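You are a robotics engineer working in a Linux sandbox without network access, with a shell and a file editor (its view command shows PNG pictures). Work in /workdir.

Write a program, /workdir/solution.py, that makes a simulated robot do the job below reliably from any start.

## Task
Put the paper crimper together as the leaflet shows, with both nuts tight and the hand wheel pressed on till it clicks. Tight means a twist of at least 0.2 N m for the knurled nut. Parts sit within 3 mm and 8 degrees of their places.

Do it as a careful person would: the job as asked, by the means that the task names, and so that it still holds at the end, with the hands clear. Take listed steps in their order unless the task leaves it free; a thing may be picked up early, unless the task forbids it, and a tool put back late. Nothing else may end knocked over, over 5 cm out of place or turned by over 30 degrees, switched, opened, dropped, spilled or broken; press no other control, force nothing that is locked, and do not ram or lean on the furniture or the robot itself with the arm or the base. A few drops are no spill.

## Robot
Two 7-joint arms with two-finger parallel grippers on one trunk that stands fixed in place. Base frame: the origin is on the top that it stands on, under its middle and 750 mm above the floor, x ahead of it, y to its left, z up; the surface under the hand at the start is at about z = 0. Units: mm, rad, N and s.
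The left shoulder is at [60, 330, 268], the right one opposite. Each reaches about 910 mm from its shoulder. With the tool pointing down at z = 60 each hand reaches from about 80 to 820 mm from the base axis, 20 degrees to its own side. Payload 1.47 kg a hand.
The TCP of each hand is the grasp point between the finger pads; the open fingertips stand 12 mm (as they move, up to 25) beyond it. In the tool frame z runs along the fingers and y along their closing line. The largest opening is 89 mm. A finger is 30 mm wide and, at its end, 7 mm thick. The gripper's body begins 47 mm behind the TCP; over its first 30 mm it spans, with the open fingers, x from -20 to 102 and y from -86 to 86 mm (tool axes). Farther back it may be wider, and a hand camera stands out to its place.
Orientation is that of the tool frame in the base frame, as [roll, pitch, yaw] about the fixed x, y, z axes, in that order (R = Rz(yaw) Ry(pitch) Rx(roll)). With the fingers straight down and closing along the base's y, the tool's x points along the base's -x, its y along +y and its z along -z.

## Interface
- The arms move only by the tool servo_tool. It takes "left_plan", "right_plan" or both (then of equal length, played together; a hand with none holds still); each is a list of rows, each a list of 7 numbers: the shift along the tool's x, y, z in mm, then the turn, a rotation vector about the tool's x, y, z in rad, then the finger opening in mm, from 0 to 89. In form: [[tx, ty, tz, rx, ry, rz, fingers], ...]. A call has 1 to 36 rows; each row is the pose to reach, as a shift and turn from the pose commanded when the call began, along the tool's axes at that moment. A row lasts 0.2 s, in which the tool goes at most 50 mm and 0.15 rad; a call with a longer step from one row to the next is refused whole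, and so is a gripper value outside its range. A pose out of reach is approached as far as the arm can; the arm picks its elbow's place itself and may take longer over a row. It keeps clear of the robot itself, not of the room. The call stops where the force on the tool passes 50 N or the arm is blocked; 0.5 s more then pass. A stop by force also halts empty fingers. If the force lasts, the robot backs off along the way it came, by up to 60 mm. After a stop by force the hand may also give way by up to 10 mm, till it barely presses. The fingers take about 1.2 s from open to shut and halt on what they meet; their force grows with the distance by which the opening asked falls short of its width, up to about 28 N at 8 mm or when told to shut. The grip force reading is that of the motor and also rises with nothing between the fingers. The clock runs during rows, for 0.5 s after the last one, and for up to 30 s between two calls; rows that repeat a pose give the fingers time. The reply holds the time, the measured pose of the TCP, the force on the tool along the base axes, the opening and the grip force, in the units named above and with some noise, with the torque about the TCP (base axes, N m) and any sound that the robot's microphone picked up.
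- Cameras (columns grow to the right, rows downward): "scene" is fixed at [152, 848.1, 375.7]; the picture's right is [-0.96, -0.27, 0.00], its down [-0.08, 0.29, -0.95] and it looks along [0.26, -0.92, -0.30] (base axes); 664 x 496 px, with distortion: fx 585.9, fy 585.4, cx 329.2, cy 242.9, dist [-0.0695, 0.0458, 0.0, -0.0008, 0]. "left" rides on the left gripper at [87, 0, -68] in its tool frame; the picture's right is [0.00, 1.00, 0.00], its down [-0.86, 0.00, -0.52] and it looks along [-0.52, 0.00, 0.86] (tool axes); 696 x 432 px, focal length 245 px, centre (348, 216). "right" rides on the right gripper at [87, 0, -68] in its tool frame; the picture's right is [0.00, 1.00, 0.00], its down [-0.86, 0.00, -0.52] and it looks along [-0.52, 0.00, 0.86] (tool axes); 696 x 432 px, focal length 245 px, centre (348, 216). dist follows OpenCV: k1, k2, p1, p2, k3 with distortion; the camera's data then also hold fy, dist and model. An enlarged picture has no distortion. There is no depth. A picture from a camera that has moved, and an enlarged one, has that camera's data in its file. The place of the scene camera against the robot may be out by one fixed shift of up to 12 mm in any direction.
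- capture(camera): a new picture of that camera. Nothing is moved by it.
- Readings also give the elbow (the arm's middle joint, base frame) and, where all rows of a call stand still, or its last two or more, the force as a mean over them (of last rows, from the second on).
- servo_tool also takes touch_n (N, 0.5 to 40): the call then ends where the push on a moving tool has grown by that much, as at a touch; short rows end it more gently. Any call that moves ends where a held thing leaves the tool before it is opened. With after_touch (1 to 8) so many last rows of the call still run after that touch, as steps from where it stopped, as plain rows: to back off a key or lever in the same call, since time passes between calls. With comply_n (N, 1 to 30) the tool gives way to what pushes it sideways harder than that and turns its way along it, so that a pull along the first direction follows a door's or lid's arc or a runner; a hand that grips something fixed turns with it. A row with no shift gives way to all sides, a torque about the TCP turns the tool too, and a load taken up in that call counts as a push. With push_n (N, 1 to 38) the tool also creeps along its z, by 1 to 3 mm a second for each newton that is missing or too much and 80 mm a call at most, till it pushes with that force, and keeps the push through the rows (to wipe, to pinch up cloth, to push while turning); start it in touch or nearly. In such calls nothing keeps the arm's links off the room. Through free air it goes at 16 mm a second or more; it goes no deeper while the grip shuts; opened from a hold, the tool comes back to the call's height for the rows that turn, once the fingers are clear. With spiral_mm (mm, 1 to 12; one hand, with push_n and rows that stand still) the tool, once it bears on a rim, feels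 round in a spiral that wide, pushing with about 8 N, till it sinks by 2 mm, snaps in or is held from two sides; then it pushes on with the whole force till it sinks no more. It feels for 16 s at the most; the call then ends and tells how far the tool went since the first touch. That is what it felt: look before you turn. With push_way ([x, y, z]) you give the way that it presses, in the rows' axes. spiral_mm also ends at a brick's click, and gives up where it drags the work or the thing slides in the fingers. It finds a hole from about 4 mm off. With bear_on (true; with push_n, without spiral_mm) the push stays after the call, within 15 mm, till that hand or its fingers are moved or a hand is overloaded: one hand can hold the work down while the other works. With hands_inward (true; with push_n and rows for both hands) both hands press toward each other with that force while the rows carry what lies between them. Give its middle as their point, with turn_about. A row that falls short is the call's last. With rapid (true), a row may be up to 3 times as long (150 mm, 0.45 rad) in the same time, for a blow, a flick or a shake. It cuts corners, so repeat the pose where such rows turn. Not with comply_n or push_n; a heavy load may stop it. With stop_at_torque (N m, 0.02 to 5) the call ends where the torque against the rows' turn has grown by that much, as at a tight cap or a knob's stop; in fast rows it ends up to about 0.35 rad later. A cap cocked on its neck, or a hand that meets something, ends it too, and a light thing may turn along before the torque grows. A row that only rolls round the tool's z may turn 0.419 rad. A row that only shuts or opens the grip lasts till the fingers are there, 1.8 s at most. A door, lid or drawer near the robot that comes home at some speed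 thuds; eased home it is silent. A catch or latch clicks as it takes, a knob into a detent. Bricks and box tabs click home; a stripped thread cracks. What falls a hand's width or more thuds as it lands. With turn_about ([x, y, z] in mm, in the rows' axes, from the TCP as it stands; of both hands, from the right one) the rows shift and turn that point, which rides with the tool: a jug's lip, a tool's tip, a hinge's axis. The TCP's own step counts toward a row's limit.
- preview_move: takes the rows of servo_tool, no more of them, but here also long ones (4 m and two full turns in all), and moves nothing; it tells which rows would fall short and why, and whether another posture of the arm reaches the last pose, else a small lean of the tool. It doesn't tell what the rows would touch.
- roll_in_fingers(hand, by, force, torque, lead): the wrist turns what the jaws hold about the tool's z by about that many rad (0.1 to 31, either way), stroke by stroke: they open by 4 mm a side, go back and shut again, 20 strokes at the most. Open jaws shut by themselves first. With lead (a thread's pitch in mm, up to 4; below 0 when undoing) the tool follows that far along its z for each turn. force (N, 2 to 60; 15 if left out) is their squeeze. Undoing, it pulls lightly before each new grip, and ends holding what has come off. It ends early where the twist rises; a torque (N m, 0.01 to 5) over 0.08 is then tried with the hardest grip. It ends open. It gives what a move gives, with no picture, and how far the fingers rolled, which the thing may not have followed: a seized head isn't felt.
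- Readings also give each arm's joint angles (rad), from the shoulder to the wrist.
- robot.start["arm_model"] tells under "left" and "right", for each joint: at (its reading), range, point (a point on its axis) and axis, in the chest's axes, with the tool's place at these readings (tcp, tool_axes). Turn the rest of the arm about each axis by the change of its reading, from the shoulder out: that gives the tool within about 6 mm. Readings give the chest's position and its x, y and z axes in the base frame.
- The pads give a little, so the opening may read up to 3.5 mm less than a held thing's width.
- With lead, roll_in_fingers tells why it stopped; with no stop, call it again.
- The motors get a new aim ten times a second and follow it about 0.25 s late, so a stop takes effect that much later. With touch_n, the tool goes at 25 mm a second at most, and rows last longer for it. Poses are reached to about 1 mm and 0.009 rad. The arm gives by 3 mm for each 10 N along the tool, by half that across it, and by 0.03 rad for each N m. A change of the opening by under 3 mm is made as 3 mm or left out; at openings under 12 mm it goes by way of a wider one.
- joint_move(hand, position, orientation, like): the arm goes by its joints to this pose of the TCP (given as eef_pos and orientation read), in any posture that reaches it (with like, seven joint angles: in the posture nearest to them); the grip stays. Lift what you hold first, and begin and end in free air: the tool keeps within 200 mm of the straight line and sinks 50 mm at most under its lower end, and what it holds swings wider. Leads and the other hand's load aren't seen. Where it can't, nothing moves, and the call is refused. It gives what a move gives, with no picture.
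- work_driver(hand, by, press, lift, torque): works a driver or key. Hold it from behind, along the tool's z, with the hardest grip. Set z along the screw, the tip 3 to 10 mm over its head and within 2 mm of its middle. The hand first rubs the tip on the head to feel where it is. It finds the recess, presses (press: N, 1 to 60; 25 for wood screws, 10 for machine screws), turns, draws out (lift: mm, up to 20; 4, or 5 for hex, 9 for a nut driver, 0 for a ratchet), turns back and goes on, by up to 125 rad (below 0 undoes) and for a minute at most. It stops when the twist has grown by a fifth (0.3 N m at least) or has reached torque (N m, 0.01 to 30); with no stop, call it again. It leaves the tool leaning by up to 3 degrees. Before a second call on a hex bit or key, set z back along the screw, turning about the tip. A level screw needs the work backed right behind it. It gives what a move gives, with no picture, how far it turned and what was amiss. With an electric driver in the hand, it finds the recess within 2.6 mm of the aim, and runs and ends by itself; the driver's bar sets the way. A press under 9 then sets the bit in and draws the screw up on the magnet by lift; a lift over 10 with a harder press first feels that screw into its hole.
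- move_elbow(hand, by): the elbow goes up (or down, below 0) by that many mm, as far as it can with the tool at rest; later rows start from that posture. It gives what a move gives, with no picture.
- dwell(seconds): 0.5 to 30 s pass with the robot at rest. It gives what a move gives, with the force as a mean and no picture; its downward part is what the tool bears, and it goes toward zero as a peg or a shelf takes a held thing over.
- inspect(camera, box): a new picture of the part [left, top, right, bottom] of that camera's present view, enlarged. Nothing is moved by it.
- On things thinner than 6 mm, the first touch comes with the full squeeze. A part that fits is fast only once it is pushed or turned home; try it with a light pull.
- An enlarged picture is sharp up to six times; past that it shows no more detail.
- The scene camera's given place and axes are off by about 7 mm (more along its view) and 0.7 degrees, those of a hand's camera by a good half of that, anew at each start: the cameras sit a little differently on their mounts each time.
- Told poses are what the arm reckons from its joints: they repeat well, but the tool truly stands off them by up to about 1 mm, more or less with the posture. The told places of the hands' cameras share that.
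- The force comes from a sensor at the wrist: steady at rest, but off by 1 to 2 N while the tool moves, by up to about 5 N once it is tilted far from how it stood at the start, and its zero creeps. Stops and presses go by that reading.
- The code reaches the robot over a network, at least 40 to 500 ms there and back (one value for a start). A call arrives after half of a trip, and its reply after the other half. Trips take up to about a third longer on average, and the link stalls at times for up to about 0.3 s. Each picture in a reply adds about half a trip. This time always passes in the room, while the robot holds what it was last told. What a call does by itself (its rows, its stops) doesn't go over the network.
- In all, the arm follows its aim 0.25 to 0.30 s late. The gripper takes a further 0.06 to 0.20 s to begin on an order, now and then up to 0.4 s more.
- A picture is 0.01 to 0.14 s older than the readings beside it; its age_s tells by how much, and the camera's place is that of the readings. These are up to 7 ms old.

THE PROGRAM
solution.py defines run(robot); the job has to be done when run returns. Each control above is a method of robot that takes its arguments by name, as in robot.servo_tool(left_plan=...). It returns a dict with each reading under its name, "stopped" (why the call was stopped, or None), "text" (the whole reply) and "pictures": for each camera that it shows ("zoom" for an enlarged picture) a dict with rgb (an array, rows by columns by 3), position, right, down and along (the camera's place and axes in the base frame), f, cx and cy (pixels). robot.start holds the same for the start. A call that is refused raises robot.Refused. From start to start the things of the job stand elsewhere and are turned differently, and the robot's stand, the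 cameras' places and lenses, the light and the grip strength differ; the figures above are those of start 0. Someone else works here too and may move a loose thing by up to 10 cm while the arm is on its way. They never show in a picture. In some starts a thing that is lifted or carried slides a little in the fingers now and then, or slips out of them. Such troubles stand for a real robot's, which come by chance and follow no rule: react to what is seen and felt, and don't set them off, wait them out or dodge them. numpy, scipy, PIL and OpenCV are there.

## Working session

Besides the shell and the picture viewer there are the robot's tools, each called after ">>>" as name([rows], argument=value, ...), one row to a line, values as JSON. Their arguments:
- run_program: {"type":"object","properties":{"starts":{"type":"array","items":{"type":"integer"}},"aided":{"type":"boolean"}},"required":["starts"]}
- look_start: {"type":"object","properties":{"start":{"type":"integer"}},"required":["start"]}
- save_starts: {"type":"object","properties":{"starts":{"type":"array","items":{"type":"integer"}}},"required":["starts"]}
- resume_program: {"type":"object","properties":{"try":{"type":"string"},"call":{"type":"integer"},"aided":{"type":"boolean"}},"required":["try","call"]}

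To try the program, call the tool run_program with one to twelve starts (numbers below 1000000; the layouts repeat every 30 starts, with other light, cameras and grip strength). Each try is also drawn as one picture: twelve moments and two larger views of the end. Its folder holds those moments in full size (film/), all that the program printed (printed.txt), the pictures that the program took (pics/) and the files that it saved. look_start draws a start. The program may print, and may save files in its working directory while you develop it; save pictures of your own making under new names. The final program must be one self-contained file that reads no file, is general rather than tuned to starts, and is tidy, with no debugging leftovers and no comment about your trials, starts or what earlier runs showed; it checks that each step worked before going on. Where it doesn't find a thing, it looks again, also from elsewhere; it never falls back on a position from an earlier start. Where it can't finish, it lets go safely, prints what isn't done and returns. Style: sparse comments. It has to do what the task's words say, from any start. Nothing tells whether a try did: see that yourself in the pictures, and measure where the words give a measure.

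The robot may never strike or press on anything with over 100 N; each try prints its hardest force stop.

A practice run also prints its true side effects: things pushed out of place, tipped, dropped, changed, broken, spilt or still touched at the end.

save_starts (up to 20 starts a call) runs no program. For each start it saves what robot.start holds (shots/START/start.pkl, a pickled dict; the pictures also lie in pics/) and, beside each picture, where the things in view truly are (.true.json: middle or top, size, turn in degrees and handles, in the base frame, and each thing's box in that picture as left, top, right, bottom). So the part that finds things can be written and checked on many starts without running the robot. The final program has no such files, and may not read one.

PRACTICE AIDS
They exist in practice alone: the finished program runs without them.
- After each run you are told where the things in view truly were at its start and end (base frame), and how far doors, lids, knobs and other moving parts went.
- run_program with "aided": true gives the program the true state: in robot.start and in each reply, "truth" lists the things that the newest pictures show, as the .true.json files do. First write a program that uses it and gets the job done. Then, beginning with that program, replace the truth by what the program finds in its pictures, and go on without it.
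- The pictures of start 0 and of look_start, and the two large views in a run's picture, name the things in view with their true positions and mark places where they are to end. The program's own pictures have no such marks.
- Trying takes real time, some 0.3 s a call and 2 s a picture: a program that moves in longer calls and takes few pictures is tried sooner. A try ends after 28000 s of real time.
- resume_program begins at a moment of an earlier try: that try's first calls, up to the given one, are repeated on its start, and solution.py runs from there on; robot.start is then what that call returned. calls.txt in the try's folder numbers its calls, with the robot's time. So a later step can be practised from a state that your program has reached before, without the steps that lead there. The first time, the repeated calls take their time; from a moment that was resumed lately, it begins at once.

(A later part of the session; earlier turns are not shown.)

```bash
cd /workdir; cat src/g_job.py; cat dev/ld.py dev/dbg.py dev/x0.py /tmp/c.py
```

```text
# ---------------------------------------------------------------- the job

SURVEY = [([240, 620, 400], [270, 430, 0]), ([430, 370, 400], [300, 330, 0]),
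          ([210, 200, 400], [270, 230, 0]), ([420, 110, 400], [300, 130, 0])]
ON_FLOOR = [3, 3, 1, 0.005, 0.005, 0.03]
OFFSETS = [(0, 0), (0, 0), (1, 0), (-1, 0), (0, 1), (0, -1), (1, 1), (-1, -1), (1, -1), (-1, 1), (2, 0), (-2, 0), (0, 2), (0, -2)]
GOOD_FIT = 0.4
AXLE_HEIGHT, NUT_ON_STUD, NUT_HOME, PITCH, TIGHT = 47.7, 138.5, 130.0, 1.25, 0.35


class Seat:
    """A part's place in the frame's axes. Coming in against way, it can first touch at lead from there."""

    def __init__(self, place, lead, R=np.eye(3), way=Z):
        self.T, self.lead, self.way = pose(place, R), lead, way


def in_slots(z):
    return [Seat([u * SLOT_X, 0, z], POST_TOP + 13 - z) for u in ENDS]


def roller_seat(z, end):
    return Seat([0, 0, z], POST_TOP + 8 - z, np.c_[end * Y, Z, end * X])


def wheel_seat(end):
    return Seat([end * 80.8, 0, AXLE_HEIGHT], 18, np.c_[end * Y, Z, end * X], end * X)


def on_studs():
    return [Seat([u * SLOT_X, u * POST_Y, NUT_ON_STUD], STUD_TOP + 9.5 - NUT_ON_STUD) for u in ENDS]


def eyes_around(point, angles, radii, height=310):
    return [np.r_[point[:2], height] + rot(Z * a) @ X * r for a in angles for r in radii]


class Job:
    def __init__(self, robot):
        self.robot = robot
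        self.arms = [Arm(robot, "left"), Arm(robot, "right")]
        self.frame, self.table = None, None
        self.built, self.loose, self.spurned = [], {}, []

    # what is where

    def standing(self):
        return [(FRAME, self.frame)] + [(kind.shape, self.frame @ seat.T) for kind, seat in self.built]

    def ground(self):
        return np.maximum(self.table.ground, np.minimum(relief(FRAME, self.frame), BASE_TOP))

    def room(self, without=None, ahead=()):
        heights = self.table.heights()
        if without:
            heights = np.where(cv2.dilate(relief(*without), disc(4)) > 0, self.table.ground, heights)
        return Room(np.max([heights] + [relief(*thing) for thing in (*self.standing(), *ahead)], 0), self.spurned)

    def goals(self, kind, seats):
        return [Goal(self.frame @ seat.T @ spin, 0.0, kind.drop, seat) for seat in seats for spin in kind.spins]

    def use(self, arm):
        for other in self.arms:
            if other is not arm:
                other.park()
        return arm

    def arm_near(self, point):
        return self.use(self.arms[int(point[1] < 0)])

    def survey(self):
        """Looks over the whole table with both hands. The first time, it also calibrates their cameras on the frame."""
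        views = []
        for arm in self.arms:
            self.use(arm).grip(89)
            wide = [arm.capture() for eye, target in SURVEY if arm.face([arm.outward * eye], arm.outward * target)]
            new = arm.tint is None
            if new:
                arm.tint = np.median([view.hues()[:330:4, ::4].reshape(-1, 3) for view in wide], (0, 1))
            views += wide
            F, close = self.spot_frame(views), []
            for angle in FULL * (np.arange(4) + 0.5) / 4 * arm.outward[1]:
                if arm.face(eyes_around(F[:3, 3], angle + np.array([-0.4, 0, 0.4]), (80, 130)), F[:3, 3] + 60 * Z):
                    views.append(arm.capture())
                    close.append(arm.look(apply(F, FRAME.corners), 12))
            F, score = fit(FRAME, calibrate(arm, close, F) if new else F, close, COARSE + FINE)
            if score < GOOD_FIT - 0.1:
                arm.tint = None if new else arm.tint
                raise Failed("the frame was not found")
            self.frame = F
        self.table = Table(views)
        self.table.take(FRAME, self.frame)
        self.loose = {kind: self.spots(kind, views) for kind in KINDS}

    def spot_frame(self, views):
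        for place, yaw in spots(BASE, views):
            poses = [pose(np.r_[place, 0], rot(Z * (yaw + a))) for a in (0, np.pi)]
            return poses[0] if self.frame is None else min(poses, key=lambda F: apart(F, self.frame)[1])
        raise Failed("the frame was not found")

    def spots(self, kind, views):
        things = self.standing()[0 if kind is PLATE else 1:]
        return spots(kind, views, cv2.dilate(sum((relief(*thing) for thing in things), np.zeros(GRID)), disc(4)))

    def examine(self, kind, place, yaw):
        """Looks at a place from three sides. Gives the pose of the part there, or None, and the wide pictures."""
        arm, heights = self.arm_near(place), self.room().heights
        target = np.r_[place, self.ground()[cells(place)] + 13]
        outward = np.arctan2(*(place - arm.shoulder[:2])[::-1])
        wide, close = [], []
        for angle in outward + np.array([-2.1, 0, 2.1]):
            eyes = eyes_around(target, angle + np.linspace(-0.8, 0.8, 5), (100, 170))
            rays = np.linspace(target, eyes, 60)[6:]
            hidden = (heights[cells(rays)] > rays[..., 2]).sum(0)
            if arm.face([eye for eye, n in zip(eyes, hidden) if n <= hidden.min()], target) or arm.face(eyes, target):
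                wide.append(arm.capture())
                close.append(arm.look(target + np.vstack([np.eye(3), -np.eye(3)]) * kind.shape.radius, 12))
                self.table.carve(wide[-1])
        if len(close) < 2:
            return None, wide
        T, score = locate(kind, close, place, yaw, self.ground(), self.standing())
        return (T if score > GOOD_FIT else None), wide

    def find(self, kind):
        """Yields the poses of loose parts of a kind. Where one is gone, it looks round about, then everywhere."""
        for again in range(2):
            if again or self.table is None:
                self.survey()
            queue, tried = self.loose[kind][:3], []
            while queue and len(tried) < 5:
                place, yaw = queue.pop(0)
                tried.append(place)
                T, wide = self.examine(kind, place, yaw)
                if T is not None:
                    yield T
                elif wide:
                    self.forget(place)
                    known = tried + [spot for spot, _ in queue]
                    fresh = [s for s in self.spots(kind, wide) if np.linalg.norm(s[0] - place) < 160
                             and np.linalg.norm(known - s[0], axis=1).min() > 8]
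                    queue = fresh[:1] + queue

    def forget(self, place, radius=20):
        for kind, found in self.loose.items():
            self.loose[kind] = [spot for spot in found if np.linalg.norm(spot[0] - place) > radius]

    def see_frame(self, arm):
        """Fits the frame anew as this hand sees it from where it is."""
        def refit(F, reaches):
            self.frame = F
            others = self.standing()[1:] + ([(arm.kind.shape, arm.T @ arm.held)] if arm.kind else [])
            return fit(FRAME, F, [view], reaches, others, (level(F), np.eye(3), ON_FLOOR))
        old, view = self.frame, arm.look(apply(self.frame, FRAME.corners))
        F, score = refit(old, NEAR[1:] + FINE[2:])
        if score < GOOD_FIT:
            F, score = max((F, score), refit(old, COARSE + FINE), key=lambda t: t[1])
        if score < GOOD_FIT - 0.1:
            view = arm.capture()
            F, score = refit(self.spot_frame([view]), COARSE)
            view = arm.look(apply(F, FRAME.corners))
            F, score = refit(F, NEAR + FINE)
        self.frame = F if score > GOOD_FIT - 0.1 else old
        if self.frame is old:
            raise Failed("the frame is not where it was")
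        return view

    def see_load(self, arm):
        """Fits the part in the fingers anew: it may have slid."""
        shape, T = arm.kind.shape, arm.T @ arm.held
        view, axes = arm.look(apply(T, shape.corners), 7), arm.T[:3, :3]

        def refit(x, z, angle):
            start = nudged(T, np.r_[axes @ [x, 0, z], axes[:, 1] * angle])
            return fit(shape, start, [view], NEAR[1:] + FINE[2:], self.standing(), (start, axes, [2, 1, 2, 0.02, 0.05, 0.02]))
        first = refit(0, 0, 0)
        best = max((refit(x, z, a) for x, z in ((0, 0), (4, 0), (-4, 0), (0, 4), (-3, 7), (3, 7)) for a in (-0.2, 0, 0.2)),
                   key=lambda t: t[1])
        T, score = best if best[1] > first[1] + 0.03 else first
        if score < GOOD_FIT - 0.1:
            raise Failed(f"the {arm.kind.name} sits badly in the fingers")
        arm.held = inv(view.tool) @ T

    def see_stub(self, arm, seat):
        """Centres the wheel's seat on the stub, which has some play in the slots."""
        D = next(self.frame @ s.T for kind, s in self.built if kind is DRIVE)
        others = [(WHEEL, arm.T @ arm.held)] + [thing for thing in self.standing() if thing[0] is not DRIVE_ROLLER]
        D, score = fit(DRIVE_ROLLER, D, [arm.look(apply(D, [0, 0, 72]), 22)], NEAR[2:] + FINE[2:], others,
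                       (D, self.frame[:3, :3], [1, 1, 0.3, 0.01, 0.003, 0.01]))
        tip = apply(inv(self.frame) @ D, [0, 0, 82])
        if score > GOOD_FIT - 0.1:
            seat.T[1:3, 3] = np.clip(tip[1:], [-1.5, AXLE_HEIGHT - 1], [1.5, AXLE_HEIGHT + 1])

    def seated(self, kind, seat):
        """Whether the part is seen on its seat, from one of the sides that show most of it."""
        def in_sight(eye):
            points, facing, _ = kind.shape.edges(apply(inv(T), eye))
            points = apply(T, points[facing])
            return np.mean(~np.any([shape.hides(apply(inv(P), points), apply(inv(P), eye)) for shape, P in self.standing()], 0))
        T = self.frame @ seat.T
        arm = next((arm for arm in self.arms if not arm.parked), self.arms[0])
        eyes = sorted(eyes_around(T[:3, 3], np.arange(12) * FULL / 12, [170], 290), key=in_sight, reverse=True)
        for choice in (eyes[:2], eyes[2:4], eyes[4:6]):
            if self.use(arm).face(choice, T[:3, 3]):
                self.see_frame(arm)
                T = self.frame @ seat.T
                view, prior = arm.look(apply(T, kind.shape.corners)), (T, self.frame[:3, :3], [0.6, 0.4, 1.5, 0.02, 0.02, 0.02])
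                found, score = max((fit(kind.shape, T @ spin, [view], NEAR[1:] + FINE[2:], self.standing(), (T @ spin, *prior[1:]))
                                    for spin in ([turn(Z * a) for a in np.arange(4) * FULL / 48] if kind is HAND_WHEEL else [np.eye(4)])),
                                   key=lambda t: t[1])
                if score > GOOD_FIT - 0.1 and apart(found, T)[0] < 2.5 and overlap(kind, found, [view], self.standing()) > 0.15:
                    return True
        return False

    # moving a part

    def plan(self, kind, T, seats):
        """A grasp that takes the part to a seat, else one that first lays it down more handily."""
        room, goals = self.room((kind.shape, T)), self.goals(kind, seats)
        direct = room.search(self.arms, kind, T, goals)
        if direct and direct.cost < 6:
            return direct
        rests, first = resting_goals(kind, room.clearings(self.table.ground, T[:2, 3])), None
        for _ in range(4):
            plan = room.search(self.arms, kind, T, rests) if rests else None
            if plan is None:
                break
            onward = room.search(self.arms, kind, kind.tidied(plan.goal.T), goals)
            if onward:
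                return plan if direct is None or max(plan.cost - 1.5, onward.cost) < direct.cost - 1 else direct
            first = first or plan
            rests = [goal for goal in rests if not alike(goal.T, plan.goal.T, 40, 0.9)]
        return direct or first

    def pick(self, kind, T, plan):
        arm, P = self.use(plan.arm), T @ plan.tool
        way = unit(Z - P[:3, 1] * P[2, 1])
        self.spurned.append(P)
        arm.travel(shifted(P, way * 50))
        arm.grip(plan.width + plan.gap)
        arm.reach(shifted(P, way * 50))
        self.spurned.pop()
        view = arm.look(apply(T, kind.shape.corners), 10)
        found, score = fit(kind.shape, T, [view], NEAR[1:] + FINE[2:], self.standing(), (T, np.eye(3), [1.5, 1.5, 0.3, 0.004, 0.004, 0.02]))
        if score < GOOD_FIT - 0.1 or apart(found, T)[0] > 4 or overlap(kind, found, [view], self.standing()) < 0.15:
            raise Failed("it is no longer where it was")
        P = found @ plan.tool
        self.spurned.append(P)
        if not arm.move(shifted(P, way * 8), P, step=(5, 2.5), touch_n=6) and between(P, arm.aim)[2] > 2.5:
            raise Failed("something is in the fingers' way")
        arm.reach(shifted(P, way * max(0.0, 0.4 * (arm.force[2] - 3))), 3)
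        arm.grip(0)
        if abs(arm.opening + 0.5 - plan.width) > 3.5:
            arm.grip(plan.width + plan.gap)
            raise Failed("the fingers did not close on it")
        self.spurned.pop()
        arm.kind, arm.width, arm.held = kind, plan.width, inv(arm.T) @ found
        arm.held[1, 3] = inv(plan.tool)[1, 3]
        self.table.take(kind.shape, T)
        self.forget(T[:2, 3], kind.shape.radius * 0.9)
        arm.move(shifted(arm.aim, Z * 20), arm.raised(arm.aim), step=(7, 30))

    def release(self, arm):
        arm.grip(arm.width + GAPS[1] + 1)
        way = unit(Z - arm.aim[:3, 1] * arm.aim[2, 1])
        clear = shifted(arm.aim, way * 30)
        arm.move(clear, arm.raised(clear), step=(12, 35))
        arm.grip(70)

    def set_down(self, arm, goals):
        kind, room = arm.kind, self.room()
        arm.travel(room.best_goal(arm, goals)[0].T @ inv(arm.held))
        self.see_load(arm)
        goal, lift = room.best_goal(arm, goals)
        P = shifted(goal.T, Z * max(lift, 0.5)) @ inv(arm.held)
        arm.reach(shifted(P, Z * 45))
        if not arm.move(shifted(P, Z * 8), P, step=(5, 2), touch_n=5):
            if between(P, arm.aim)[2] > 4:
                self.table = None
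                raise Failed("something lies where it was to go")
            arm.move(shifted(P, Z * max(0.5, between(P, arm.aim)[2])), step=3)
        self.release(arm)
        self.table.put(kind.shape, goal.T)
        length = goal.T[:3, np.ptp(kind.shape.corners, axis=0).argmax()]
        self.loose[kind].insert(0, (apply(goal.T, kind.shape.middle)[:2], np.arctan2(length[1], length[0])))

    def insert(self, arm, seats):
        """Brings the held part over a seat, lines it up by sight, and feels it in."""
        kind = arm.kind

        def at(distance, offset=(0, 0)):
            sides = np.array([np.cross(Y, seat.way), Y])
            return self.frame @ shifted(seat.T, seat.way * distance + offset @ sides) @ spin @ inv(arm.held)

        goal, _ = self.room().best_goal(arm, self.goals(kind, seats))
        for _ in range(3):
            seat, spin = goal.seat, inv(self.frame @ goal.seat.T) @ goal.T
            arm.travel(at(seat.lead + 6))
            self.see_load(arm)
            self.see_frame(arm)
            goal, lift = self.room().best_goal(arm, self.goals(kind, [seat]))
            spin = inv(self.frame @ seat.T) @ goal.T
            if alike(arm.T, arm.raised(at(seat.lead + 6)), 40, 0.4):
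                break
        gap = 5 if kind is HAND_WHEEL else max(lift, 0.7)
< truncated lines 307-353 >
...def ease(option):
            posture = option[0].posture(over(NUT_ON_STUD, option[1]))
            return posture.strain + 0.3 * abs(posture.joints[6]) + 0.3 * option[0].parked

        arm, yaw = min(itertools.product(self.arms, np.arange(16) * FULL / 16), key=ease)
        self.use(arm).travel(over(NUT_ON_STUD, yaw))
        arm.grip(38)
        arm.reach(over(NUT_ON_STUD + 35, yaw))
        self.see_frame(arm)
        if not arm.move(over(seat.T[2, 3], yaw), step=5, touch_n=7):
            raise Failed("something is in the way to the nut")
        for stroke in range(13):
            arm.grip(36)
            arm.spin(-2.65 - arm.joints[6])
            arm.grip(0)
            if abs(arm.opening - 26.4) > 3:
                arm.grip(38)
                raise Failed("the nut is not on its stud")
            if stroke == 0:
                arm.move(shifted(arm.aim, -Z), step=1)
            if not arm.spin(2.65 - arm.joints[6], PITCH, stop_at_torque=0.15):
                break
        arm.grip(36)
        arm.spin(-arm.joints[6])
        reply = arm.read(self.robot.roll_in_fingers(hand=arm.side, by=8, force=15, lead=PITCH, torque=TIGHT))
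        arm.aim, arm.width = arm.T, 30
        self.release(arm)
        seat.T[2, 3] = NUT_HOME
        if "torque asked" not in (reply["stopped"] or ""):
            raise Failed("the nut did not come tight")

    def recover(self):
        """Sets down what is held and lifts both hands clear."""
        for arm in self.arms:
            arm.rise()
            if arm.kind:
                if self.table is None:
                    raise Failed("the table has changed")
                self.set_down(arm, resting_goals(arm.kind, self.room().clearings(self.table.ground, arm.T[:2, 3])))

    def install(self, kind, seats):
        """Puts one part of a kind on one of the seats, which it takes from the list."""
        for _ in range(10):
            try:
                T, plan = next(((T, plan) for T in self.find(kind) if (plan := self.plan(kind, T, seats))), (None, None))
                if plan is None:
                    break
                self.pick(kind, T, plan)
                if plan.goal.seat is None:
                    self.set_down(plan.arm, [plan.goal])
                    continue
                seat = self.insert(plan.arm, seats)
                if kind is KNURLED_NUT:
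                    self.tighten(seat)
                if not self.seated(kind, seat):
                    raise Failed("it is not seen on its seat")
                self.built.append((kind, seat))
                seats.remove(seat)
                return
            except Failed as why:
                print(f"{kind.name}: {why}")
                self.recover()
        raise Failed(f"the {kind.name} could not be fitted")

    def stub_end(self):
        """The end of the frame where the wheel will be easier to put on."""
        ahead = [(BRIDGE, self.frame @ pose(Z * POST_TOP))] + [(NUT, self.frame @ seat.T) for seat in on_studs()]
        place = self.room().clearings(self.table.ground, [300, 200])[0][0]
        T = HAND_WHEEL.standing(np.eye(3), place)
        room = self.room(ahead=ahead)

        def cost(end):
            plan = room.search(self.arms, HAND_WHEEL, T, self.goals(HAND_WHEEL, [wheel_seat(end)]))
            return plan.cost if plan else 100 - end * self.frame[0, 0]
        return min(ENDS, key=cost)

    def assemble(self, steps):
        for arm in self.arms:
            arm.move(shifted(arm.aim, Z * max(5, 340 - arm.aim[2, 3])))
        self.survey()
        end = self.stub_end()
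        steps += [(BEARING_BLOCK, in_slots(27)), (DRIVE, [roller_seat(AXLE_HEIGHT, end)]), (IDLER, [roller_seat(76, 1)]),
                  (PRESSURE_BLOCK, in_slots(97)), (PLATE, [Seat(Z * POST_TOP, STUD_TOP - POST_TOP)]),
                  (KNURLED_NUT, on_studs()), (HAND_WHEEL, [wheel_seat(end)])]
        for kind, seats in steps:
            while seats:
                self.install(kind, seats)


def run(robot):
    job, steps = Job(robot), []
    try:
        job.assemble(steps)
        print("The crimper is together.")
    except Failed as why:
        print(f"Stopped: {why}. Not done:", ", ".join(kind.name for kind, seats in steps for _ in seats))
    for arm in job.arms:
        arm.park()
import glob
_src=''.join(open(f).read() for f in sorted(glob.glob('/workdir/src/*.py')))
exec(compile(_src,'sol','exec')); exec(open('/workdir/dev/dbg.py').read())
class Rb: pass
def load(run):
    out,tr,start=pickle.load(open(run+'/data.pk','rb'))
    rb=Rb(); rb.start=start; arms={s:Arm(rb,s) for s in('left','right')}
    for o in out:
        o['pic']['rgb']=cv2.imdecode(o['pic']['rgb'],1); a=arms[o['side']]; a.opening=o['opening']; o['view']=View(o['pic'],a)
    return out,tr,arms
def prep(run):
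    out,tr,arms=load(run); Fs={}
    fr=[t for t in tr if t['name']=='crimper frame'][0]
    for s,a in arms.items():
        a.tint=np.median([o['view'].hues()[:330:4,::4].reshape(-1,3) for o in out if o['side']==s and o['tag'][0]=='survey'],(0,1))
        Fs[s]=calibrate(a,[o['view'] for o in out if o['side']==s and o['tag'][0]=='frame'],pose([*fr['centre'][:2],0],rot(Z*np.radians(fr['yaw']))))
    return out,tr,arms,Fs
RUNS=sorted(glob.glob('/workdir/runs/02[23]_*'))
def heat(h,top=180): return cv2.applyColorMap((np.sqrt(np.clip(h/top,0,1))*255).astype(np.uint8),cv2.COLORMAP_TURBO)[::-1,::-1]


import pickle, time
np.set_printoptions(precision=2,suppress=True,linewidth=170)
def drawv(v,items,others=()):
    im=v.rgb[:,:,::-1].copy()
    for m,T in items:
        M=v.match(m,T,1,others)
        if M is None: continue
        for p,w in zip(v.project(M[0])[0],M[4]): cv2.circle(im,tuple(int(round(x)) for x in p),1,(255,0,255) if w<1 else (0,0,255),-1)
    return im
def sheet(ims,nc,name,sc=1):
    ims=[cv2.resize(i,None,fx=sc,fy=sc,interpolation=cv2.INTER_AREA) for i in ims]
    while len(ims)%nc: ims.append(ims[0]*0)
    cv2.imwrite(name,np.vstack([np.hstack(ims[i:i+nc]) for i in range(0,len(ims),nc)]))
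def fmt(T): return f"{T[:3,3].round(2)} {np.degrees(Rotation.from_matrix(T[:3,:3]).as_euler('xyz')).round(2)}"

def truth(r,name):
    return [t for t in r.get('truth',[]) if t['name']==name]
def travel(a,T,h=210):
    if a.T[2,3]<h-5: a.move(shifted(a.T,Z*(h-a.T[2,3])))
    H=shifted(T,Z*max(0,h-T[2,3])); q,s=a.posture(H)
    a.jump(H,q)
    if T[2,3]<h: a.move(T)
def tool(p,yaw,tilt=0): return pose(p,rot(Z*yaw)@rot(Y*tilt)@DOWN)
def calib(a,F):
    vs=[]; c=F[:3,3]; sg=1 if a.side=='left' else -1
    for dx,dy,z,yaw,t in((60,sg*200,260,-sg*.5+3.14-sg*1.0,0),(40,0,260,3.14,.2),(0,-sg*90,230,sg*1.0,0),(130,-sg*20,230,3.14,-.3),(0,sg*80,220,-sg*2.2,-.2)):
        T=tool(c+[dx,dy,z],yaw,t); q,s=a.posture(T)
        if s==np.inf: print('skip'); continue
        a.jump(T,q); a.wait(); vs.append(a.look(apply(F,FRAME.corners),10))
    a.mount,F=calibrate(vs,F); print(a.side,'mount',fmt(a.mount),'frame',fmt(F),[round(fit(FRAME,F,[v],(.5,))[1],2) for v in vs])
    for i,v in enumerate(vs): pickle.dump((v.rgb,v.told,v.f,v.centre),open(f'cal_{a.side}{i}.pk','wb'))
    return F
IMS=[]
def see(a,shape,T,reach=NEAR,others=(),prior=None,views=(),border=8):
    v=a.look(apply(T,shape.corners),border)
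    T,s=fit(shape,T,[v,*views],reach,others,prior); IMS.append(drawv(v,[(shape,T)],others)); cv2.imwrite(f'see{len(IMS):02d}.png',IMS[-1])
    return T,s,v
def locate(a,shape,T,yaw):
    c=T[:3,3]; vs=[]
    for d,t in((0,0),(1.3,0.1)):
        P=tool([max(c[0],250),c[1],200],yaw+d,t); travel(a,P,200); a.wait(); vs.append(a.look(apply(T,shape.corners),10))
    T,s=fit(shape,T,vs,NEAR+FINE); print('located',fmt(T),round(s,2)); return T
def grasp(shape,T,G,a,op,back=50):
    P=T@G; travel(a,shifted(P,Z*back)); a.grip(op)
    T2,s,v=see(a,shape,T,prior=(T,np.eye(3),[1,1,.3,.005,.005,.02])); print('pre',fmt(T2),round(s,2)); P=T2@G
    a.move(shifted(P,Z*15),step=15); r=a.move(P,step=5,touch_n=6); print('down',r['stopped'],between(P,a.T))
    r=a.grip(0); print('gripped',a.opening,r[a.side+'_grip_force'],a.force)
    T3,s,v=see(a,shape,T2,prior=(T2,np.eye(3),[1,1,.2,.005,.005,.03])); H=inv(v.tool)@T3; print('on table',between(inv(G),H),round(s,2))
    a.move(shifted(P,Z*40),step=8); a.wait(); print('weight',a.force)
    return H
def inhand(a,shape,H,sig=(1,.2,1,.01,.03,.01),others=()):
    T=a.T@H; T,s,v=see(a,shape,T,(2,1.5)+FINE,others,prior=(T,a.T[:3,:3],sig),border=5); H2=inv(v.tool)@T; print('in hand',between(H,H2),round(s,2)); return H2
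def seeframe(a,F,others):
    F2,s,v=see(a,FRAME,F,(2,1.5)+FINE,others,prior=(F,np.eye(3),[3,3,1,.004,.004,.03])); print('frame',between(F,F2),round(s,2)); return F2
def settle(a,P):
    for i in range(3):
        a.move(P,step=10); d=between(a.T,P)
        if np.abs(d[:3]).max()<.15 and np.abs(d[3:]).max()<.003: break
    print('settle',i,d[:3],d[3:]*1000)
def lower(a,P,touch=3,step=3):
    r=a.move(P,step=step,touch_n=touch); print('lower',r['stopped'],between(P,a.T)[:3],a.force,a.torque); return r
def setup(robot,start=2):
    if 'arm_model' not in robot.start:
        s=pickle.load(open(f'/workdir/shots/{start}/start.pkl','rb')); s.update(robot.dwell(seconds=.5)); robot.start=s
    L,R=Arm(robot,'left'),Arm(robot,'right')
    L.asked,R.asked=[o if g<10 else 0 for o,g in((L.opening,robot.start['left_grip_force']),(R.opening,robot.start['right_grip_force']))]
    L.mount=nudged(np.eye(4),np.array([-0.3543, 0.405, -2.289, -0.0028, 0.0094, 0.0018])); R.mount=nudged(np.eye(4),np.array([2.2, -0.5459, -2.6299, 0.0036, -0.001, 0.001]))
    return L,R,pose([225.3,-3.1,0],rot(Z*1.717))
def insert(a,shape,H,F,seat,top,end,touch=8,others=()):
    def at(z): return F@pose([0,0,z])@seat@inv(H)
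    travel(a,at(top+45)); 
    H=inhand(a,shape,H,others=[(FRAME,F)])
    a.move(at(top+4),step=10)
    F=seeframe(a,F,[(shape,a.T@H),*others]); a.move(at(top+4)); print('res',between(a.T,at(top+4)))
    lower(a,at(top-8),touch,2); lower(a,at((top+end)/2),touch,5); lower(a,at(end-3),5,5)
    print('ended',fmt(inv(F)@a.T@H))
    return F,H
def brief(r,side='right'):
    return ' | '.join(l for l in r['text'].split('\n') if not l.startswith(('left' if side=='right' else 'right','chest')) and 'joint' not in l and 'elbow' not in l)
class Spy:
    def __init__(s,r): s.r=r; s.start=r.start; s.Refused=r.Refused; s.n=0
    def __getattr__(s,name):
        f=getattr(s.r,name)
        def g(**k):
            r=f(**k); s.n+=1
            ex={k:v for k,v in r.items() if not k.startswith(('left','right','chest')) and k not in('text','time_s','pictures','truth','stops so far') and v}
            ex={k:(v[:110] if isinstance(v,str) else v) for k,v in ex.items()}
            if ex: print('   #',s.n,name,r.get('time_s'),ex,r.get('left_opening'),r.get('right_opening'))
            return r
        return g
exec(open('/workdir/dev/ld.py').read())
import sys
NAMES={'bearing block':BEARING_BLOCK,'drive roller':DRIVE,'top roller':IDLER,'pressure block':PRESSURE_BLOCK,'bridge plate':PLATE,'knurled nut':KNURLED_NUT,'hand wheel':HAND_WHEEL}
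def lean(P): return round(np.degrees(np.arccos(-P[2,2])))
for run in RUNS[int(sys.argv[1])::int(sys.argv[2])]:
    out,tr,arms,Fs=prep(run)
    job=Job.__new__(Job); job.arms=list(arms.values()); job.frame=Fs['right']; job.built=[]; job.spurned=[]
    vs=[o['view'] for o in out if o['tag'][0]=='survey']; job.table=Table(vs)
    for o in out:
        if o['tag'][0]=='look': job.table.carve(o['view'])
    job.table.take(FRAME,job.frame)
    t0=time.time(); end=job.stub_end(); print(run[-2:],'end',end,round(time.time()-t0,1))
    steps=[(BEARING_BLOCK, in_slots(27)), (DRIVE, [roller_seat(AXLE_HEIGHT, end)]), (IDLER, [roller_seat(76, 1)]),(PRESSURE_BLOCK, in_slots(97)), (PLATE, [Seat(Z * POST_TOP, STUD_TOP - POST_TOP)]),(KNURLED_NUT, on_studs()), (HAND_WHEEL, [wheel_seat(end)])]
    for (n,k),(_,seats) in zip(NAMES.items(),steps):
        sp=job.spots(k,vs)
        for t in tr:
            if t['name']!=n: continue
            p,yaw=min(sp,key=lambda s:np.linalg.norm(s[0]-t['centre'][:2]))
            zs=[o['view'] for o in out if o['tag'][0]=='part' and o['tag'][3]==t['centre']]
            T,s=locate(k,zs,p,yaw,job.ground(),job.standing()[:1]); txt=f"  {n[:3]} {t['centre'][:2]} t{t['tilt']} s{s:.2f}"
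            for it in range(4):
                t0=time.time(); pl=job.plan(k,T,seats)
                if pl is None: txt+=' NONE'; break
                txt+=f" | {pl.arm.side[0]} c{pl.cost:.1f} w{pl.width:.0f} g{pl.gap:.0f} {lean(T@pl.tool)}>{lean(pl.goal.T@pl.tool)}"
                job.table.take(k.shape,T)
                if pl.goal.seat:
                    a=pl.arm; a.kind,a.width,a.held=k,pl.width,inv(pl.tool)
                    txt+=f" drop{job.room().best_goal(a,[pl.goal])[1]:.0f} {time.time()-t0:.1f}s"; a.kind=None; break
                txt+=f" at{pl.goal.T[:3,3].round()} {time.time()-t0:.1f}s"; T=k.tidied(pl.goal.T)
            seat=pl.goal.seat if pl and pl.goal.seat else seats[0]; seats.remove(seat); job.built.append((k,seat))
            if k is KNURLED_NUT: seat.T[2,3]=130
            print(txt,flush=True)
```

```bash
cd /workdir; sed -n 255,360p src/g_job.py
```

```text
            arm.grip(plan.width + plan.gap)
            raise Failed("the fingers did not close on it")
        self.spurned.pop()
        arm.kind, arm.width, arm.held = kind, plan.width, inv(arm.T) @ found
        arm.held[1, 3] = inv(plan.tool)[1, 3]
        self.table.take(kind.shape, T)
        self.forget(T[:2, 3], kind.shape.radius * 0.9)
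        arm.move(shifted(arm.aim, Z * 20), arm.raised(arm.aim), step=(7, 30))

    def release(self, arm):
        arm.grip(arm.width + GAPS[1] + 1)
        way = unit(Z - arm.aim[:3, 1] * arm.aim[2, 1])
        clear = shifted(arm.aim, way * 30)
        arm.move(clear, arm.raised(clear), step=(12, 35))
        arm.grip(70)

    def set_down(self, arm, goals):
        kind, room = arm.kind, self.room()
        arm.travel(room.best_goal(arm, goals)[0].T @ inv(arm.held))
        self.see_load(arm)
        goal, lift = room.best_goal(arm, goals)
        P = shifted(goal.T, Z * max(lift, 0.5)) @ inv(arm.held)
        arm.reach(shifted(P, Z * 45))
        if not arm.move(shifted(P, Z * 8), P, step=(5, 2), touch_n=5):
            if between(P, arm.aim)[2] > 4:
                self.table = None
                raise Failed("something lies where it was to go")
            arm.move(shifted(P, Z * max(0.5, between(P, arm.aim)[2])), step=3)
        self.release(arm)
        self.table.put(kind.shape, goal.T)
        length = goal.T[:3, np.ptp(kind.shape.corners, axis=0).argmax()]
        self.loose[kind].insert(0, (apply(goal.T, kind.shape.middle)[:2], np.arctan2(length[1], length[0])))

    def insert(self, arm, seats):
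        """Brings the held part over a seat, lines it up by sight, and feels it in."""
        kind = arm.kind

        def at(distance, offset=(0, 0)):
            sides = np.array([np.cross(Y, seat.way), Y])
            return self.frame @ shifted(seat.T, seat.way * distance + offset @ sides) @ spin @ inv(arm.held)

        goal, _ = self.room().best_goal(arm, self.goals(kind, seats))
        for _ in range(3):
            seat, spin = goal.seat, inv(self.frame @ goal.seat.T) @ goal.T
            arm.travel(at(seat.lead + 6))
            self.see_load(arm)
            self.see_frame(arm)
            goal, lift = self.room().best_goal(arm, self.goals(kind, [seat]))
            spin = inv(self.frame @ seat.T) @ goal.T
            if alike(arm.T, arm.raised(at(seat.lead + 6)), 40, 0.4):
                break
        gap = 5 if kind is HAND_WHEEL else max(lift, 0.7)
        arm.reach(shifted(at(seat.lead + 6), Z * 40))
        if kind is HAND_WHEEL:
            self.see_frame(arm)
            self.see_stub(arm, seat)
        if not arm.move(at(seat.lead + 6), step=5, touch_n=7):
            raise Failed("something is in the way to its seat")
        start = seat.lead + 4
        for n, offset in enumerate(np.array(OFFSETS, float)):
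            if n < 2:
                self.see_load(arm)
                if kind is not HAND_WHEEL:
                    self.see_frame(arm)
            if start < seat.lead:
                offset = np.clip(offset, -1, 1)
            arm.move(at(start, offset), step=4)
            marks = np.maximum([start - 12, min(start - 12, gap + 9), gap], gap)
            went = arm.move(*(at(d, offset) for d in marks), step=(1.6, 5, 2), touch_n=7)
            left = between(at(0), arm.aim)[:3] @ self.frame[:3, :3] @ seat.way
            if went or left < gap + 1.5:
                break
            start = min(left + 6, seat.lead + 4)
            arm.move(at(start, offset), step=4)
        else:
            raise Failed("it does not go in")
        if kind is HAND_WHEEL:
            self.press(arm, lambda d: at(d, offset))
        elif not went:
            arm.move(at(left + 1, offset), step=2)
        self.release(arm)
        return seat

    def press(self, arm, at):
        arm.heard = ""
        for distance in np.arange(-1.5, -9.1, -1.5):
            arm.move(at(distance), step=1.5)
            if "snap" in arm.heard or "click" in arm.heard:
                arm.move(shifted(arm.aim, -unit(between(at(1), at(0))[:3]) * min(np.linalg.norm(arm.force) / 5, 3)), step=1.5)
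                return
        arm.move(at(25), step=4)
        raise Failed("it did not click")

    def tighten(self, seat):
        """Runs a nut down its stud from above, then twists it tight."""
        def over(z, yaw):
            return pose(apply(self.frame, [*seat.T[:2, 3], z]) + Z * (fingertip(26) - 2), rot(Z * yaw) @ DOWN)

        def ease(option):
            posture = option[0].posture(over(NUT_ON_STUD, option[1]))
            return posture.strain + 0.3 * abs(posture.joints[6]) + 0.3 * option[0].parked

        arm, yaw = min(itertools.product(self.arms, np.arange(16) * FULL / 16), key=ease)
        self.use(arm).travel(over(NUT_ON_STUD, yaw))
        arm.grip(38)
        arm.reach(over(NUT_ON_STUD + 35, yaw))
```

```bash
cd /workdir; export OMP_NUM_THREADS=1; (python /tmp/c.py 0 2 > /tmp/c0.txt 2>&1 &  python /tmp/c.py 1 2 > /tmp/c1.txt 2>&1; wait); cat /tmp/c0.txt /tmp/c1.txt
```

```text
30 end -1 0.7
  bea [284.0, -110.0] t90 s0.76 | l c4.6 w20 g13 45>45 drop4 0.2s
  bea [303.0, -317.0] t0 s0.75 | r c2.7 w20 g13 15>15 drop25 0.6s
  dri [193.0, 291.0] t90 s0.59 | l c3.5 w29 g13 53>52 at[390. 283.  15.] 1.6s | l c0.9 w29 g13 0>0 drop0 1.0s
  top [283.0, 299.0] t90 s0.61 | l c1.4 w29 g13 20>0 drop0 1.1s
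  pre [285.0, -253.0] t0 s0.80 | l c1.8 w20 g13 0>0 drop5 0.9s
  pre [214.0, -420.0] t0 s0.74 NONE
  bri [188.0, -277.0] t0 s0.75 | r c1.4 w32 g13 38>37 drop0 0.2s
  knu [417.0, -299.0] t180 s0.58 NONE
  knu [326.0, -225.0] t0 s0.66 | r c0.2 w26 g13 8>8 drop0 1.7s
  han [315.0, 158.0] t0 s0.78 | l c2.3 w45 g13 60>33 drop0 0.6s
31 end -1 0.8
  bea [273.0, -346.0] t0 s0.70 | l c3.4 w20 g13 15>15 drop26 0.7s
  bea [388.0, -380.0] t90 s0.75 | r c5.2 w26 g13 8>7 at[ 424. -236.   10.] 1.1s | r c4.2 w26 g13 30>60 at[ 424. -236.   13.] 1.7s | r c2.4 w20 g13 15>15 drop25 0.8s
  dri [201.0, 311.0] t90 s0.64 NONE
  top [291.0, 315.0] t90 s0.60 | l c0.9 w29 g13 10>0 drop0 1.1s
  pre [347.0, -305.0] t0 s0.79 | r c1.3 w20 g13 0>0 drop5 0.5s
  pre [343.0, -170.0] t0 s0.78 | r c1.3 w20 g13 0>0 drop5 0.5s
  bri [192.0, -234.0] t0 s0.80 | l c0.7 w14 g13 0>0 drop0 0.2s
  knu [218.0, -399.0] t0 s0.65 | r c0.9 w26 g13 38>38 drop0 1.2s
  knu [354.0, -426.0] t0 s0.61 | r c0.2 w26 g13 7>7 drop0 1.0s
  han [298.0, 147.0] t0 s0.72 | l c2.1 w45 g13 45>47 drop0 0.7s
35 end 1 1.0
  bea [309.0, -272.0] t0 s0.79 | r c2.5 w20 g13 15>15 drop24 1.0s
  bea [391.0, -381.0] t90 s0.69 | r c5.2 w26 g13 0>0 at[ 342. -312.   19.] 0.9s | r c2.5 w26 g13 38>53 at[ 342. -312.   22.] 1.2s | r c2.7 w20 g13 0>0 drop48 0.5s
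  dri [208.0, 297.0] t90 s0.74 | l c2.6 w29 g13 45>45 at[220. 213.  24.] 2.5s | r c1.0 w29 g13 0>0 drop0 1.4s
  top [297.0, 315.0] t90 s0.77 | l c1.3 w29 g13 20>0 drop0 1.0s
  pre [199.0, -327.0] t0 s0.79 | r c2.0 w26 g13 30>30 at[ 342. -310.   22.] 0.9s | r c1.3 w20 g13 0>0 drop5 0.6s
  pre [280.0, -418.0] t0 s0.74 | r c2.5 w20 g13 30>30 drop4 0.3s
  bri [240.0, -215.0] t0 s0.75 | l c0.5 w32 g13 0>0 drop0 0.3s
  knu [250.0, -311.0] t0 s0.68 | r c0.7 w26 g13 23>22 drop0 1.6s
  knu [232.0, -394.0] t0 s0.64 | r c1.0 w26 g13 38>38 drop0 1.3s
  han [332.0, 184.0] t0 s0.78 | l c2.3 w45 g13 60>33 drop0 0.6s
40 end -1 0.7
  bea [380.0, -309.0] t90 s0.63 | r c3.4 w26 g13 0>0 at[ 396. -106.   13.] 0.7s | r c3.1 w20 g13 30>60 drop0 0.2s
  bea [297.0, -226.0] t0 s0.69 | r c2.5 w20 g13 15>15 drop26 0.8s
  dri [184.0, 315.0] t90 s0.68 NONE
  top [274.0, 325.0] t90 s0.70 | l c1.1 w29 g13 10>0 drop0 1.1s
  pre [377.0, -206.0] t24 s0.74 | r c1.5 w20 g13 23>2 drop1 0.5s
  pre [358.0, -333.0] t0 s0.75 | r c1.4 w20 g13 0>0 drop1 0.5s
  bri [182.0, -207.0] t0 s0.74 | l c0.5 w32 g13 0>0 drop0 0.3s
  knu [308.0, -171.0] t0 s0.66 | r c0.2 w26 g13 0>0 drop0 2.1s
  knu [315.0, -276.0] t0 s0.65 | r c0.3 w26 g13 8>7 drop0 1.4s
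  han [295.0, 140.0] t0 s0.79 | l c2.0 w45 g13 30>61 drop0 0.7s
43 end -1 0.7
  bea [391.0, -209.0] t90 s0.61 | r c3.5 w26 g7 38>53 at[ 332. -248.   22.] 1.8s | r c2.4 w20 g13 15>15 drop25 0.9s
  bea [248.0, -312.0] t0 s0.70 | l c3.2 w20 g13 15>15 drop24 0.7s
  dri [201.0, 316.0] t90 s0.71 NONE
  top [290.0, 330.0] t90 s0.76 | l c1.0 w29 g13 10>0 drop0 1.0s
  pre [210.0, -431.0] t0 s0.63 NONE
  pre [354.0, -116.0] t90 s0.58 | r c4.2 w26 g13 8>8 at[ 336. -162.   19.] 1.8s | r c2.5 w26 g13 38>52 at[ 328. -254.   22.] 1.5s | r c1.3 w20 g13 8>7 drop4 0.5s
  bri [190.0, -184.0] t0 s0.60 | l c0.4 w32 g13 0>0 drop0 0.3s
  knu [207.0, -325.0] t0 s0.63 | r c1.0 w26 g13 38>37 drop0 1.2s
  knu [294.0, -352.0] t0 s0.59 | r c0.5 w26 g13 15>15 drop0 1.2s
  han [196.0, 170.0] t0 s0.77 | l c1.9 w45 g13 53>40 drop0 0.8s
50 end 1 0.8
  bea [230.0, -323.0] t0 s0.72 | r c3.0 w20 g13 30>30 drop20 0.7s
  bea [281.0, -310.0] t0 s0.74 | r c3.2 w20 g13 15>15 drop44 0.7s
  dri [204.0, 314.0] t90 s0.67 NONE
  top [294.0, 321.0] t90 s0.73 | l c0.9 w29 g13 10>0 drop0 1.2s
  pre [361.0, -279.0] t0 s0.76 | r c1.3 w20 g13 0>0 drop5 0.5s
  pre [242.0, -431.0] t0 s0.74 NONE
  bri [240.0, -215.0] t0 s0.77 | l c0.5 w32 g13 0>0 drop0 0.3s
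  knu [181.0, -292.0] t0 s0.66 | r c1.0 w26 g13 38>38 drop0 0.8s
  knu [383.0, -152.0] t90 s0.62 | r c2.1 w26 g13 45>45 drop0 0.5s
  han [273.0, 121.0] t7 s0.76 | l c2.4 w45 g13 45>42 drop0 0.8s
37 end -1 0.8
  bea [195.0, -324.0] t0 s0.83 | r c3.7 w20 g13 23>23 drop26 0.2s
  bea [249.0, -320.0] t0 s0.81 | r c3.0 w20 g13 23>22 drop24 0.6s
  dri [211.0, 300.0] t90 s0.60 | l c2.5 w29 g13 45>45 at[316. 166.  24.] 2.1s | l c0.8 w29 g13 0>0 drop0 1.3s
  top [301.0, 311.0] t90 s0.69 | l c0.8 w29 g13 10>0 drop0 1.0s
  pre [295.0, -233.0] t0 s0.78 | r c1.5 w20 g13 8>7 drop4 0.7s
  pre [321.0, -114.0] t90 s0.81 | r c4.3 w26 g13 8>8 at[ 320. -210.   19.] 1.8s | r c2.4 w26 g13 30>60 at[ 320. -280.   22.] 1.2s | r c1.4 w20 g13 8>7 drop5 0.4s
  bri [188.0, -124.0] t15 s0.81 | r c0.3 w32 g13 15>0 drop0 0.4s
  knu [304.0, -392.0] t0 s0.65 | r c0.4 w26 g13 15>15 drop0 1.2s
  knu [387.0, -398.0] t90 s0.61 | r c2.3 w26 g13 0>0 at[ 318. -230.   22.] 1.0s | r c1.6 w26 g13 30>60 drop0 0.4s
  han [183.0, 179.0] t0 s0.75 | l c2.0 w45 g13 45>47 drop0 0.8s
34 end 1 0.9
  bea [381.0, -276.0] t90 s0.69 | r c4.5 w26 g13 8>7 at[ 420. -254.   10.] 1.6s | r c3.3 w26 g13 38>52 at[ 258. -300.   22.] 1.7s | r c3.0 w20 g13 23>23 drop24 0.8s
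  bea [183.0, -247.0] t0 s0.79 | l c2.8 w20 g13 0>0 drop48 0.4s
  dri [204.0, 316.0] t90 s0.69 | l c2.6 w29 g13 52>53 at[239. 217.  24.] 2.0s | r c1.1 w29 g13 0>0 drop0 1.4s
  top [291.0, 340.0] t90 s0.73 | l c1.4 w29 g13 20>0 drop0 0.9s
  pre [294.0, -217.0] t0 s0.84 | r c1.5 w20 g13 8>7 drop5 0.7s
  pre [344.0, -314.0] t0 s0.80 | r c1.3 w20 g13 0>0 drop5 0.5s
  bri [343.0, -148.0] t0 s0.73 | r c0.2 w32 g13 0>0 drop0 0.3s
  knu [268.0, -423.0] t0 s0.65 | r c1.4 w26 g13 30>30 drop0 1.2s
  knu [345.0, -397.0] t0 s0.64 | r c0.2 w26 g13 8>8 drop0 1.0s
  han [354.0, 230.0] t0 s0.62 | l c2.4 w45 g13 53>40 drop0 0.5s
36 end 1 0.7
  bea [274.0, -343.0] t0 s0.69 | l c3.3 w20 g13 15>15 drop25 0.9s
  bea [384.0, -375.0] t90 s0.64 | r c5.1 w26 g13 0>0 at[ 342. -196.   19.] 1.2s | r c2.7 w26 g13 38>52 at[ 342. -196.   22.] 1.7s | r c2.6 w20 g13 0>0 drop48 0.7s
  dri [210.0, 314.0] t90 s0.69 | l c2.3 w29 g13 45>45 at[318. 186.  24.] 2.2s | l c0.9 w29 g13 0>0 drop0 1.2s
  top [297.0, 337.0] t90 s0.69 | l c2.0 w29 g13 21>7 drop0 1.1s
  pre [354.0, -282.0] t0 s0.75 | r c1.3 w20 g13 0>0 drop5 0.6s
  pre [208.0, -395.0] t0 s0.71 | l c2.8 w20 g13 15>15 drop4 0.4s
  bri [240.0, -215.0] t0 s0.76 | l c0.5 w32 g13 0>0 drop0 0.3s
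  knu [325.0, -420.0] t0 s0.32 | r c1.4 w26 g13 53>0 drop0 0.5s
  knu [188.0, -343.0] t0 s0.66 | r c1.0 w26 g13 38>37 drop0 0.7s
  han [196.0, 170.0] t0 s0.70 | r c2.2 w45 g13 30>61 drop0 0.9s
41 end 1 0.8
  bea [200.0, -331.0] t0 s0.68 | r c3.0 w26 g13 38>37 at[ 334. -168.   22.] 1.3s | r c2.5 w20 g13 15>15 drop26 1.0s
  bea [388.0, -382.0] t90 s0.66 | r c5.1 w26 g13 8>8 at[ 334. -168.   19.] 1.1s | r c3.1 w26 g13 38>52 at[ 334. -168.   22.] 1.7s | r c2.5 w20 g13 15>15 drop26 0.7s
  dri [199.0, 304.0] t90 s0.73 | l c2.6 w29 g13 52>52 at[325. 178.  24.] 2.0s | l c0.8 w29 g13 0>0 drop0 1.2s
  top [288.0, 320.0] t90 s0.69 | l c0.9 w29 g13 10>0 drop0 0.8s
  pre [377.0, -268.0] t26 s0.70 | r c1.8 w20 g13 22>5 drop0 0.5s
  pre [362.0, -330.0] t0 s0.71 | r c1.4 w20 g13 0>0 drop5 0.4s
  bri [209.0, -209.0] t0 s0.78 | l c0.5 w32 g13 0>0 drop0 0.3s
  knu [244.0, -341.0] t0 s0.65 | r c0.8 w26 g13 23>22 drop0 1.6s
  knu [308.0, -298.0] t0 s0.66 | r c0.5 w26 g13 8>7 drop0 1.4s
  han [226.0, 135.0] t0 s0.77 | l c2.1 w45 g13 60>33 drop0 1.0s
48 end -1 0.8
  bea [264.0, -116.0] t90 s0.71 NONE
  bea [391.0, -420.0] t90 s0.81 | r c2.8 w20 g13 8>8 at[ 338. -246.   22.] 0.4s | l c4.0 w20 g13 30>60 drop6 0.2s
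  dri [210.0, 304.0] t90 s0.71 | r c2.9 w29 g7 18>18 drop0 0.9s
  top [300.0, 320.0] t90 s0.68 | l c0.8 w29 g13 10>0 drop0 0.8s
  pre [250.0, -205.0] t0 s0.85 | l c1.6 w20 g13 0>0 drop1 0.9s
  pre [185.0, -157.0] t0 s0.85 | l c1.3 w20 g13 0>0 drop5 0.7s
  bri [183.0, -347.0] t0 s0.77 NONE
  knu [295.0, -126.0] t53 s0.58 NONE
  knu [286.0, -327.0] t0 s0.71 | r c0.4 w26 g13 15>15 drop0 1.3s
  han [223.0, 182.0] t0 s0.69 | l c1.9 w45 g13 30>61 drop0 0.9s
52 end -1 0.7
  bea [391.0, -413.0] t90 s0.74 | r c4.8 w26 g13 8>7 at[ 420. -266.   10.] 1.3s | r c3.3 w26 g13 52>38 at[ 278. -238.   22.] 1.9s | l c2.9 w20 g13 8>8 drop48 1.0s
  bea [363.0, -193.0] t0 s0.76 | r c2.5 w20 g13 0>0 drop48 0.6s
  dri [193.0, 317.0] t90 s0.70 NONE
  top [283.0, 322.0] t90 s0.69 | l c1.0 w29 g13 10>0 drop0 1.0s
  pre [312.0, -327.0] t0 s0.73 | r c1.6 w20 g13 15>15 drop4 0.6s
  pre [317.0, -417.0] t0 s0.72 | l c3.2 w20 g13 23>23 drop4 0.3s
  bri [253.0, -129.0] t12 s0.70 | r c0.4 w32 g13 8>4 drop0 0.4s
  knu [359.0, -333.0] t0 s0.64 | r c0.2 w26 g13 0>0 drop0 1.2s
  knu [192.0, -347.0] t0 s0.66 | r c0.9 w26 g13 38>37 drop0 0.7s
  han [274.0, 185.0] t0 s0.74 | l c1.9 w45 g13 53>40 drop0 0.7s
```

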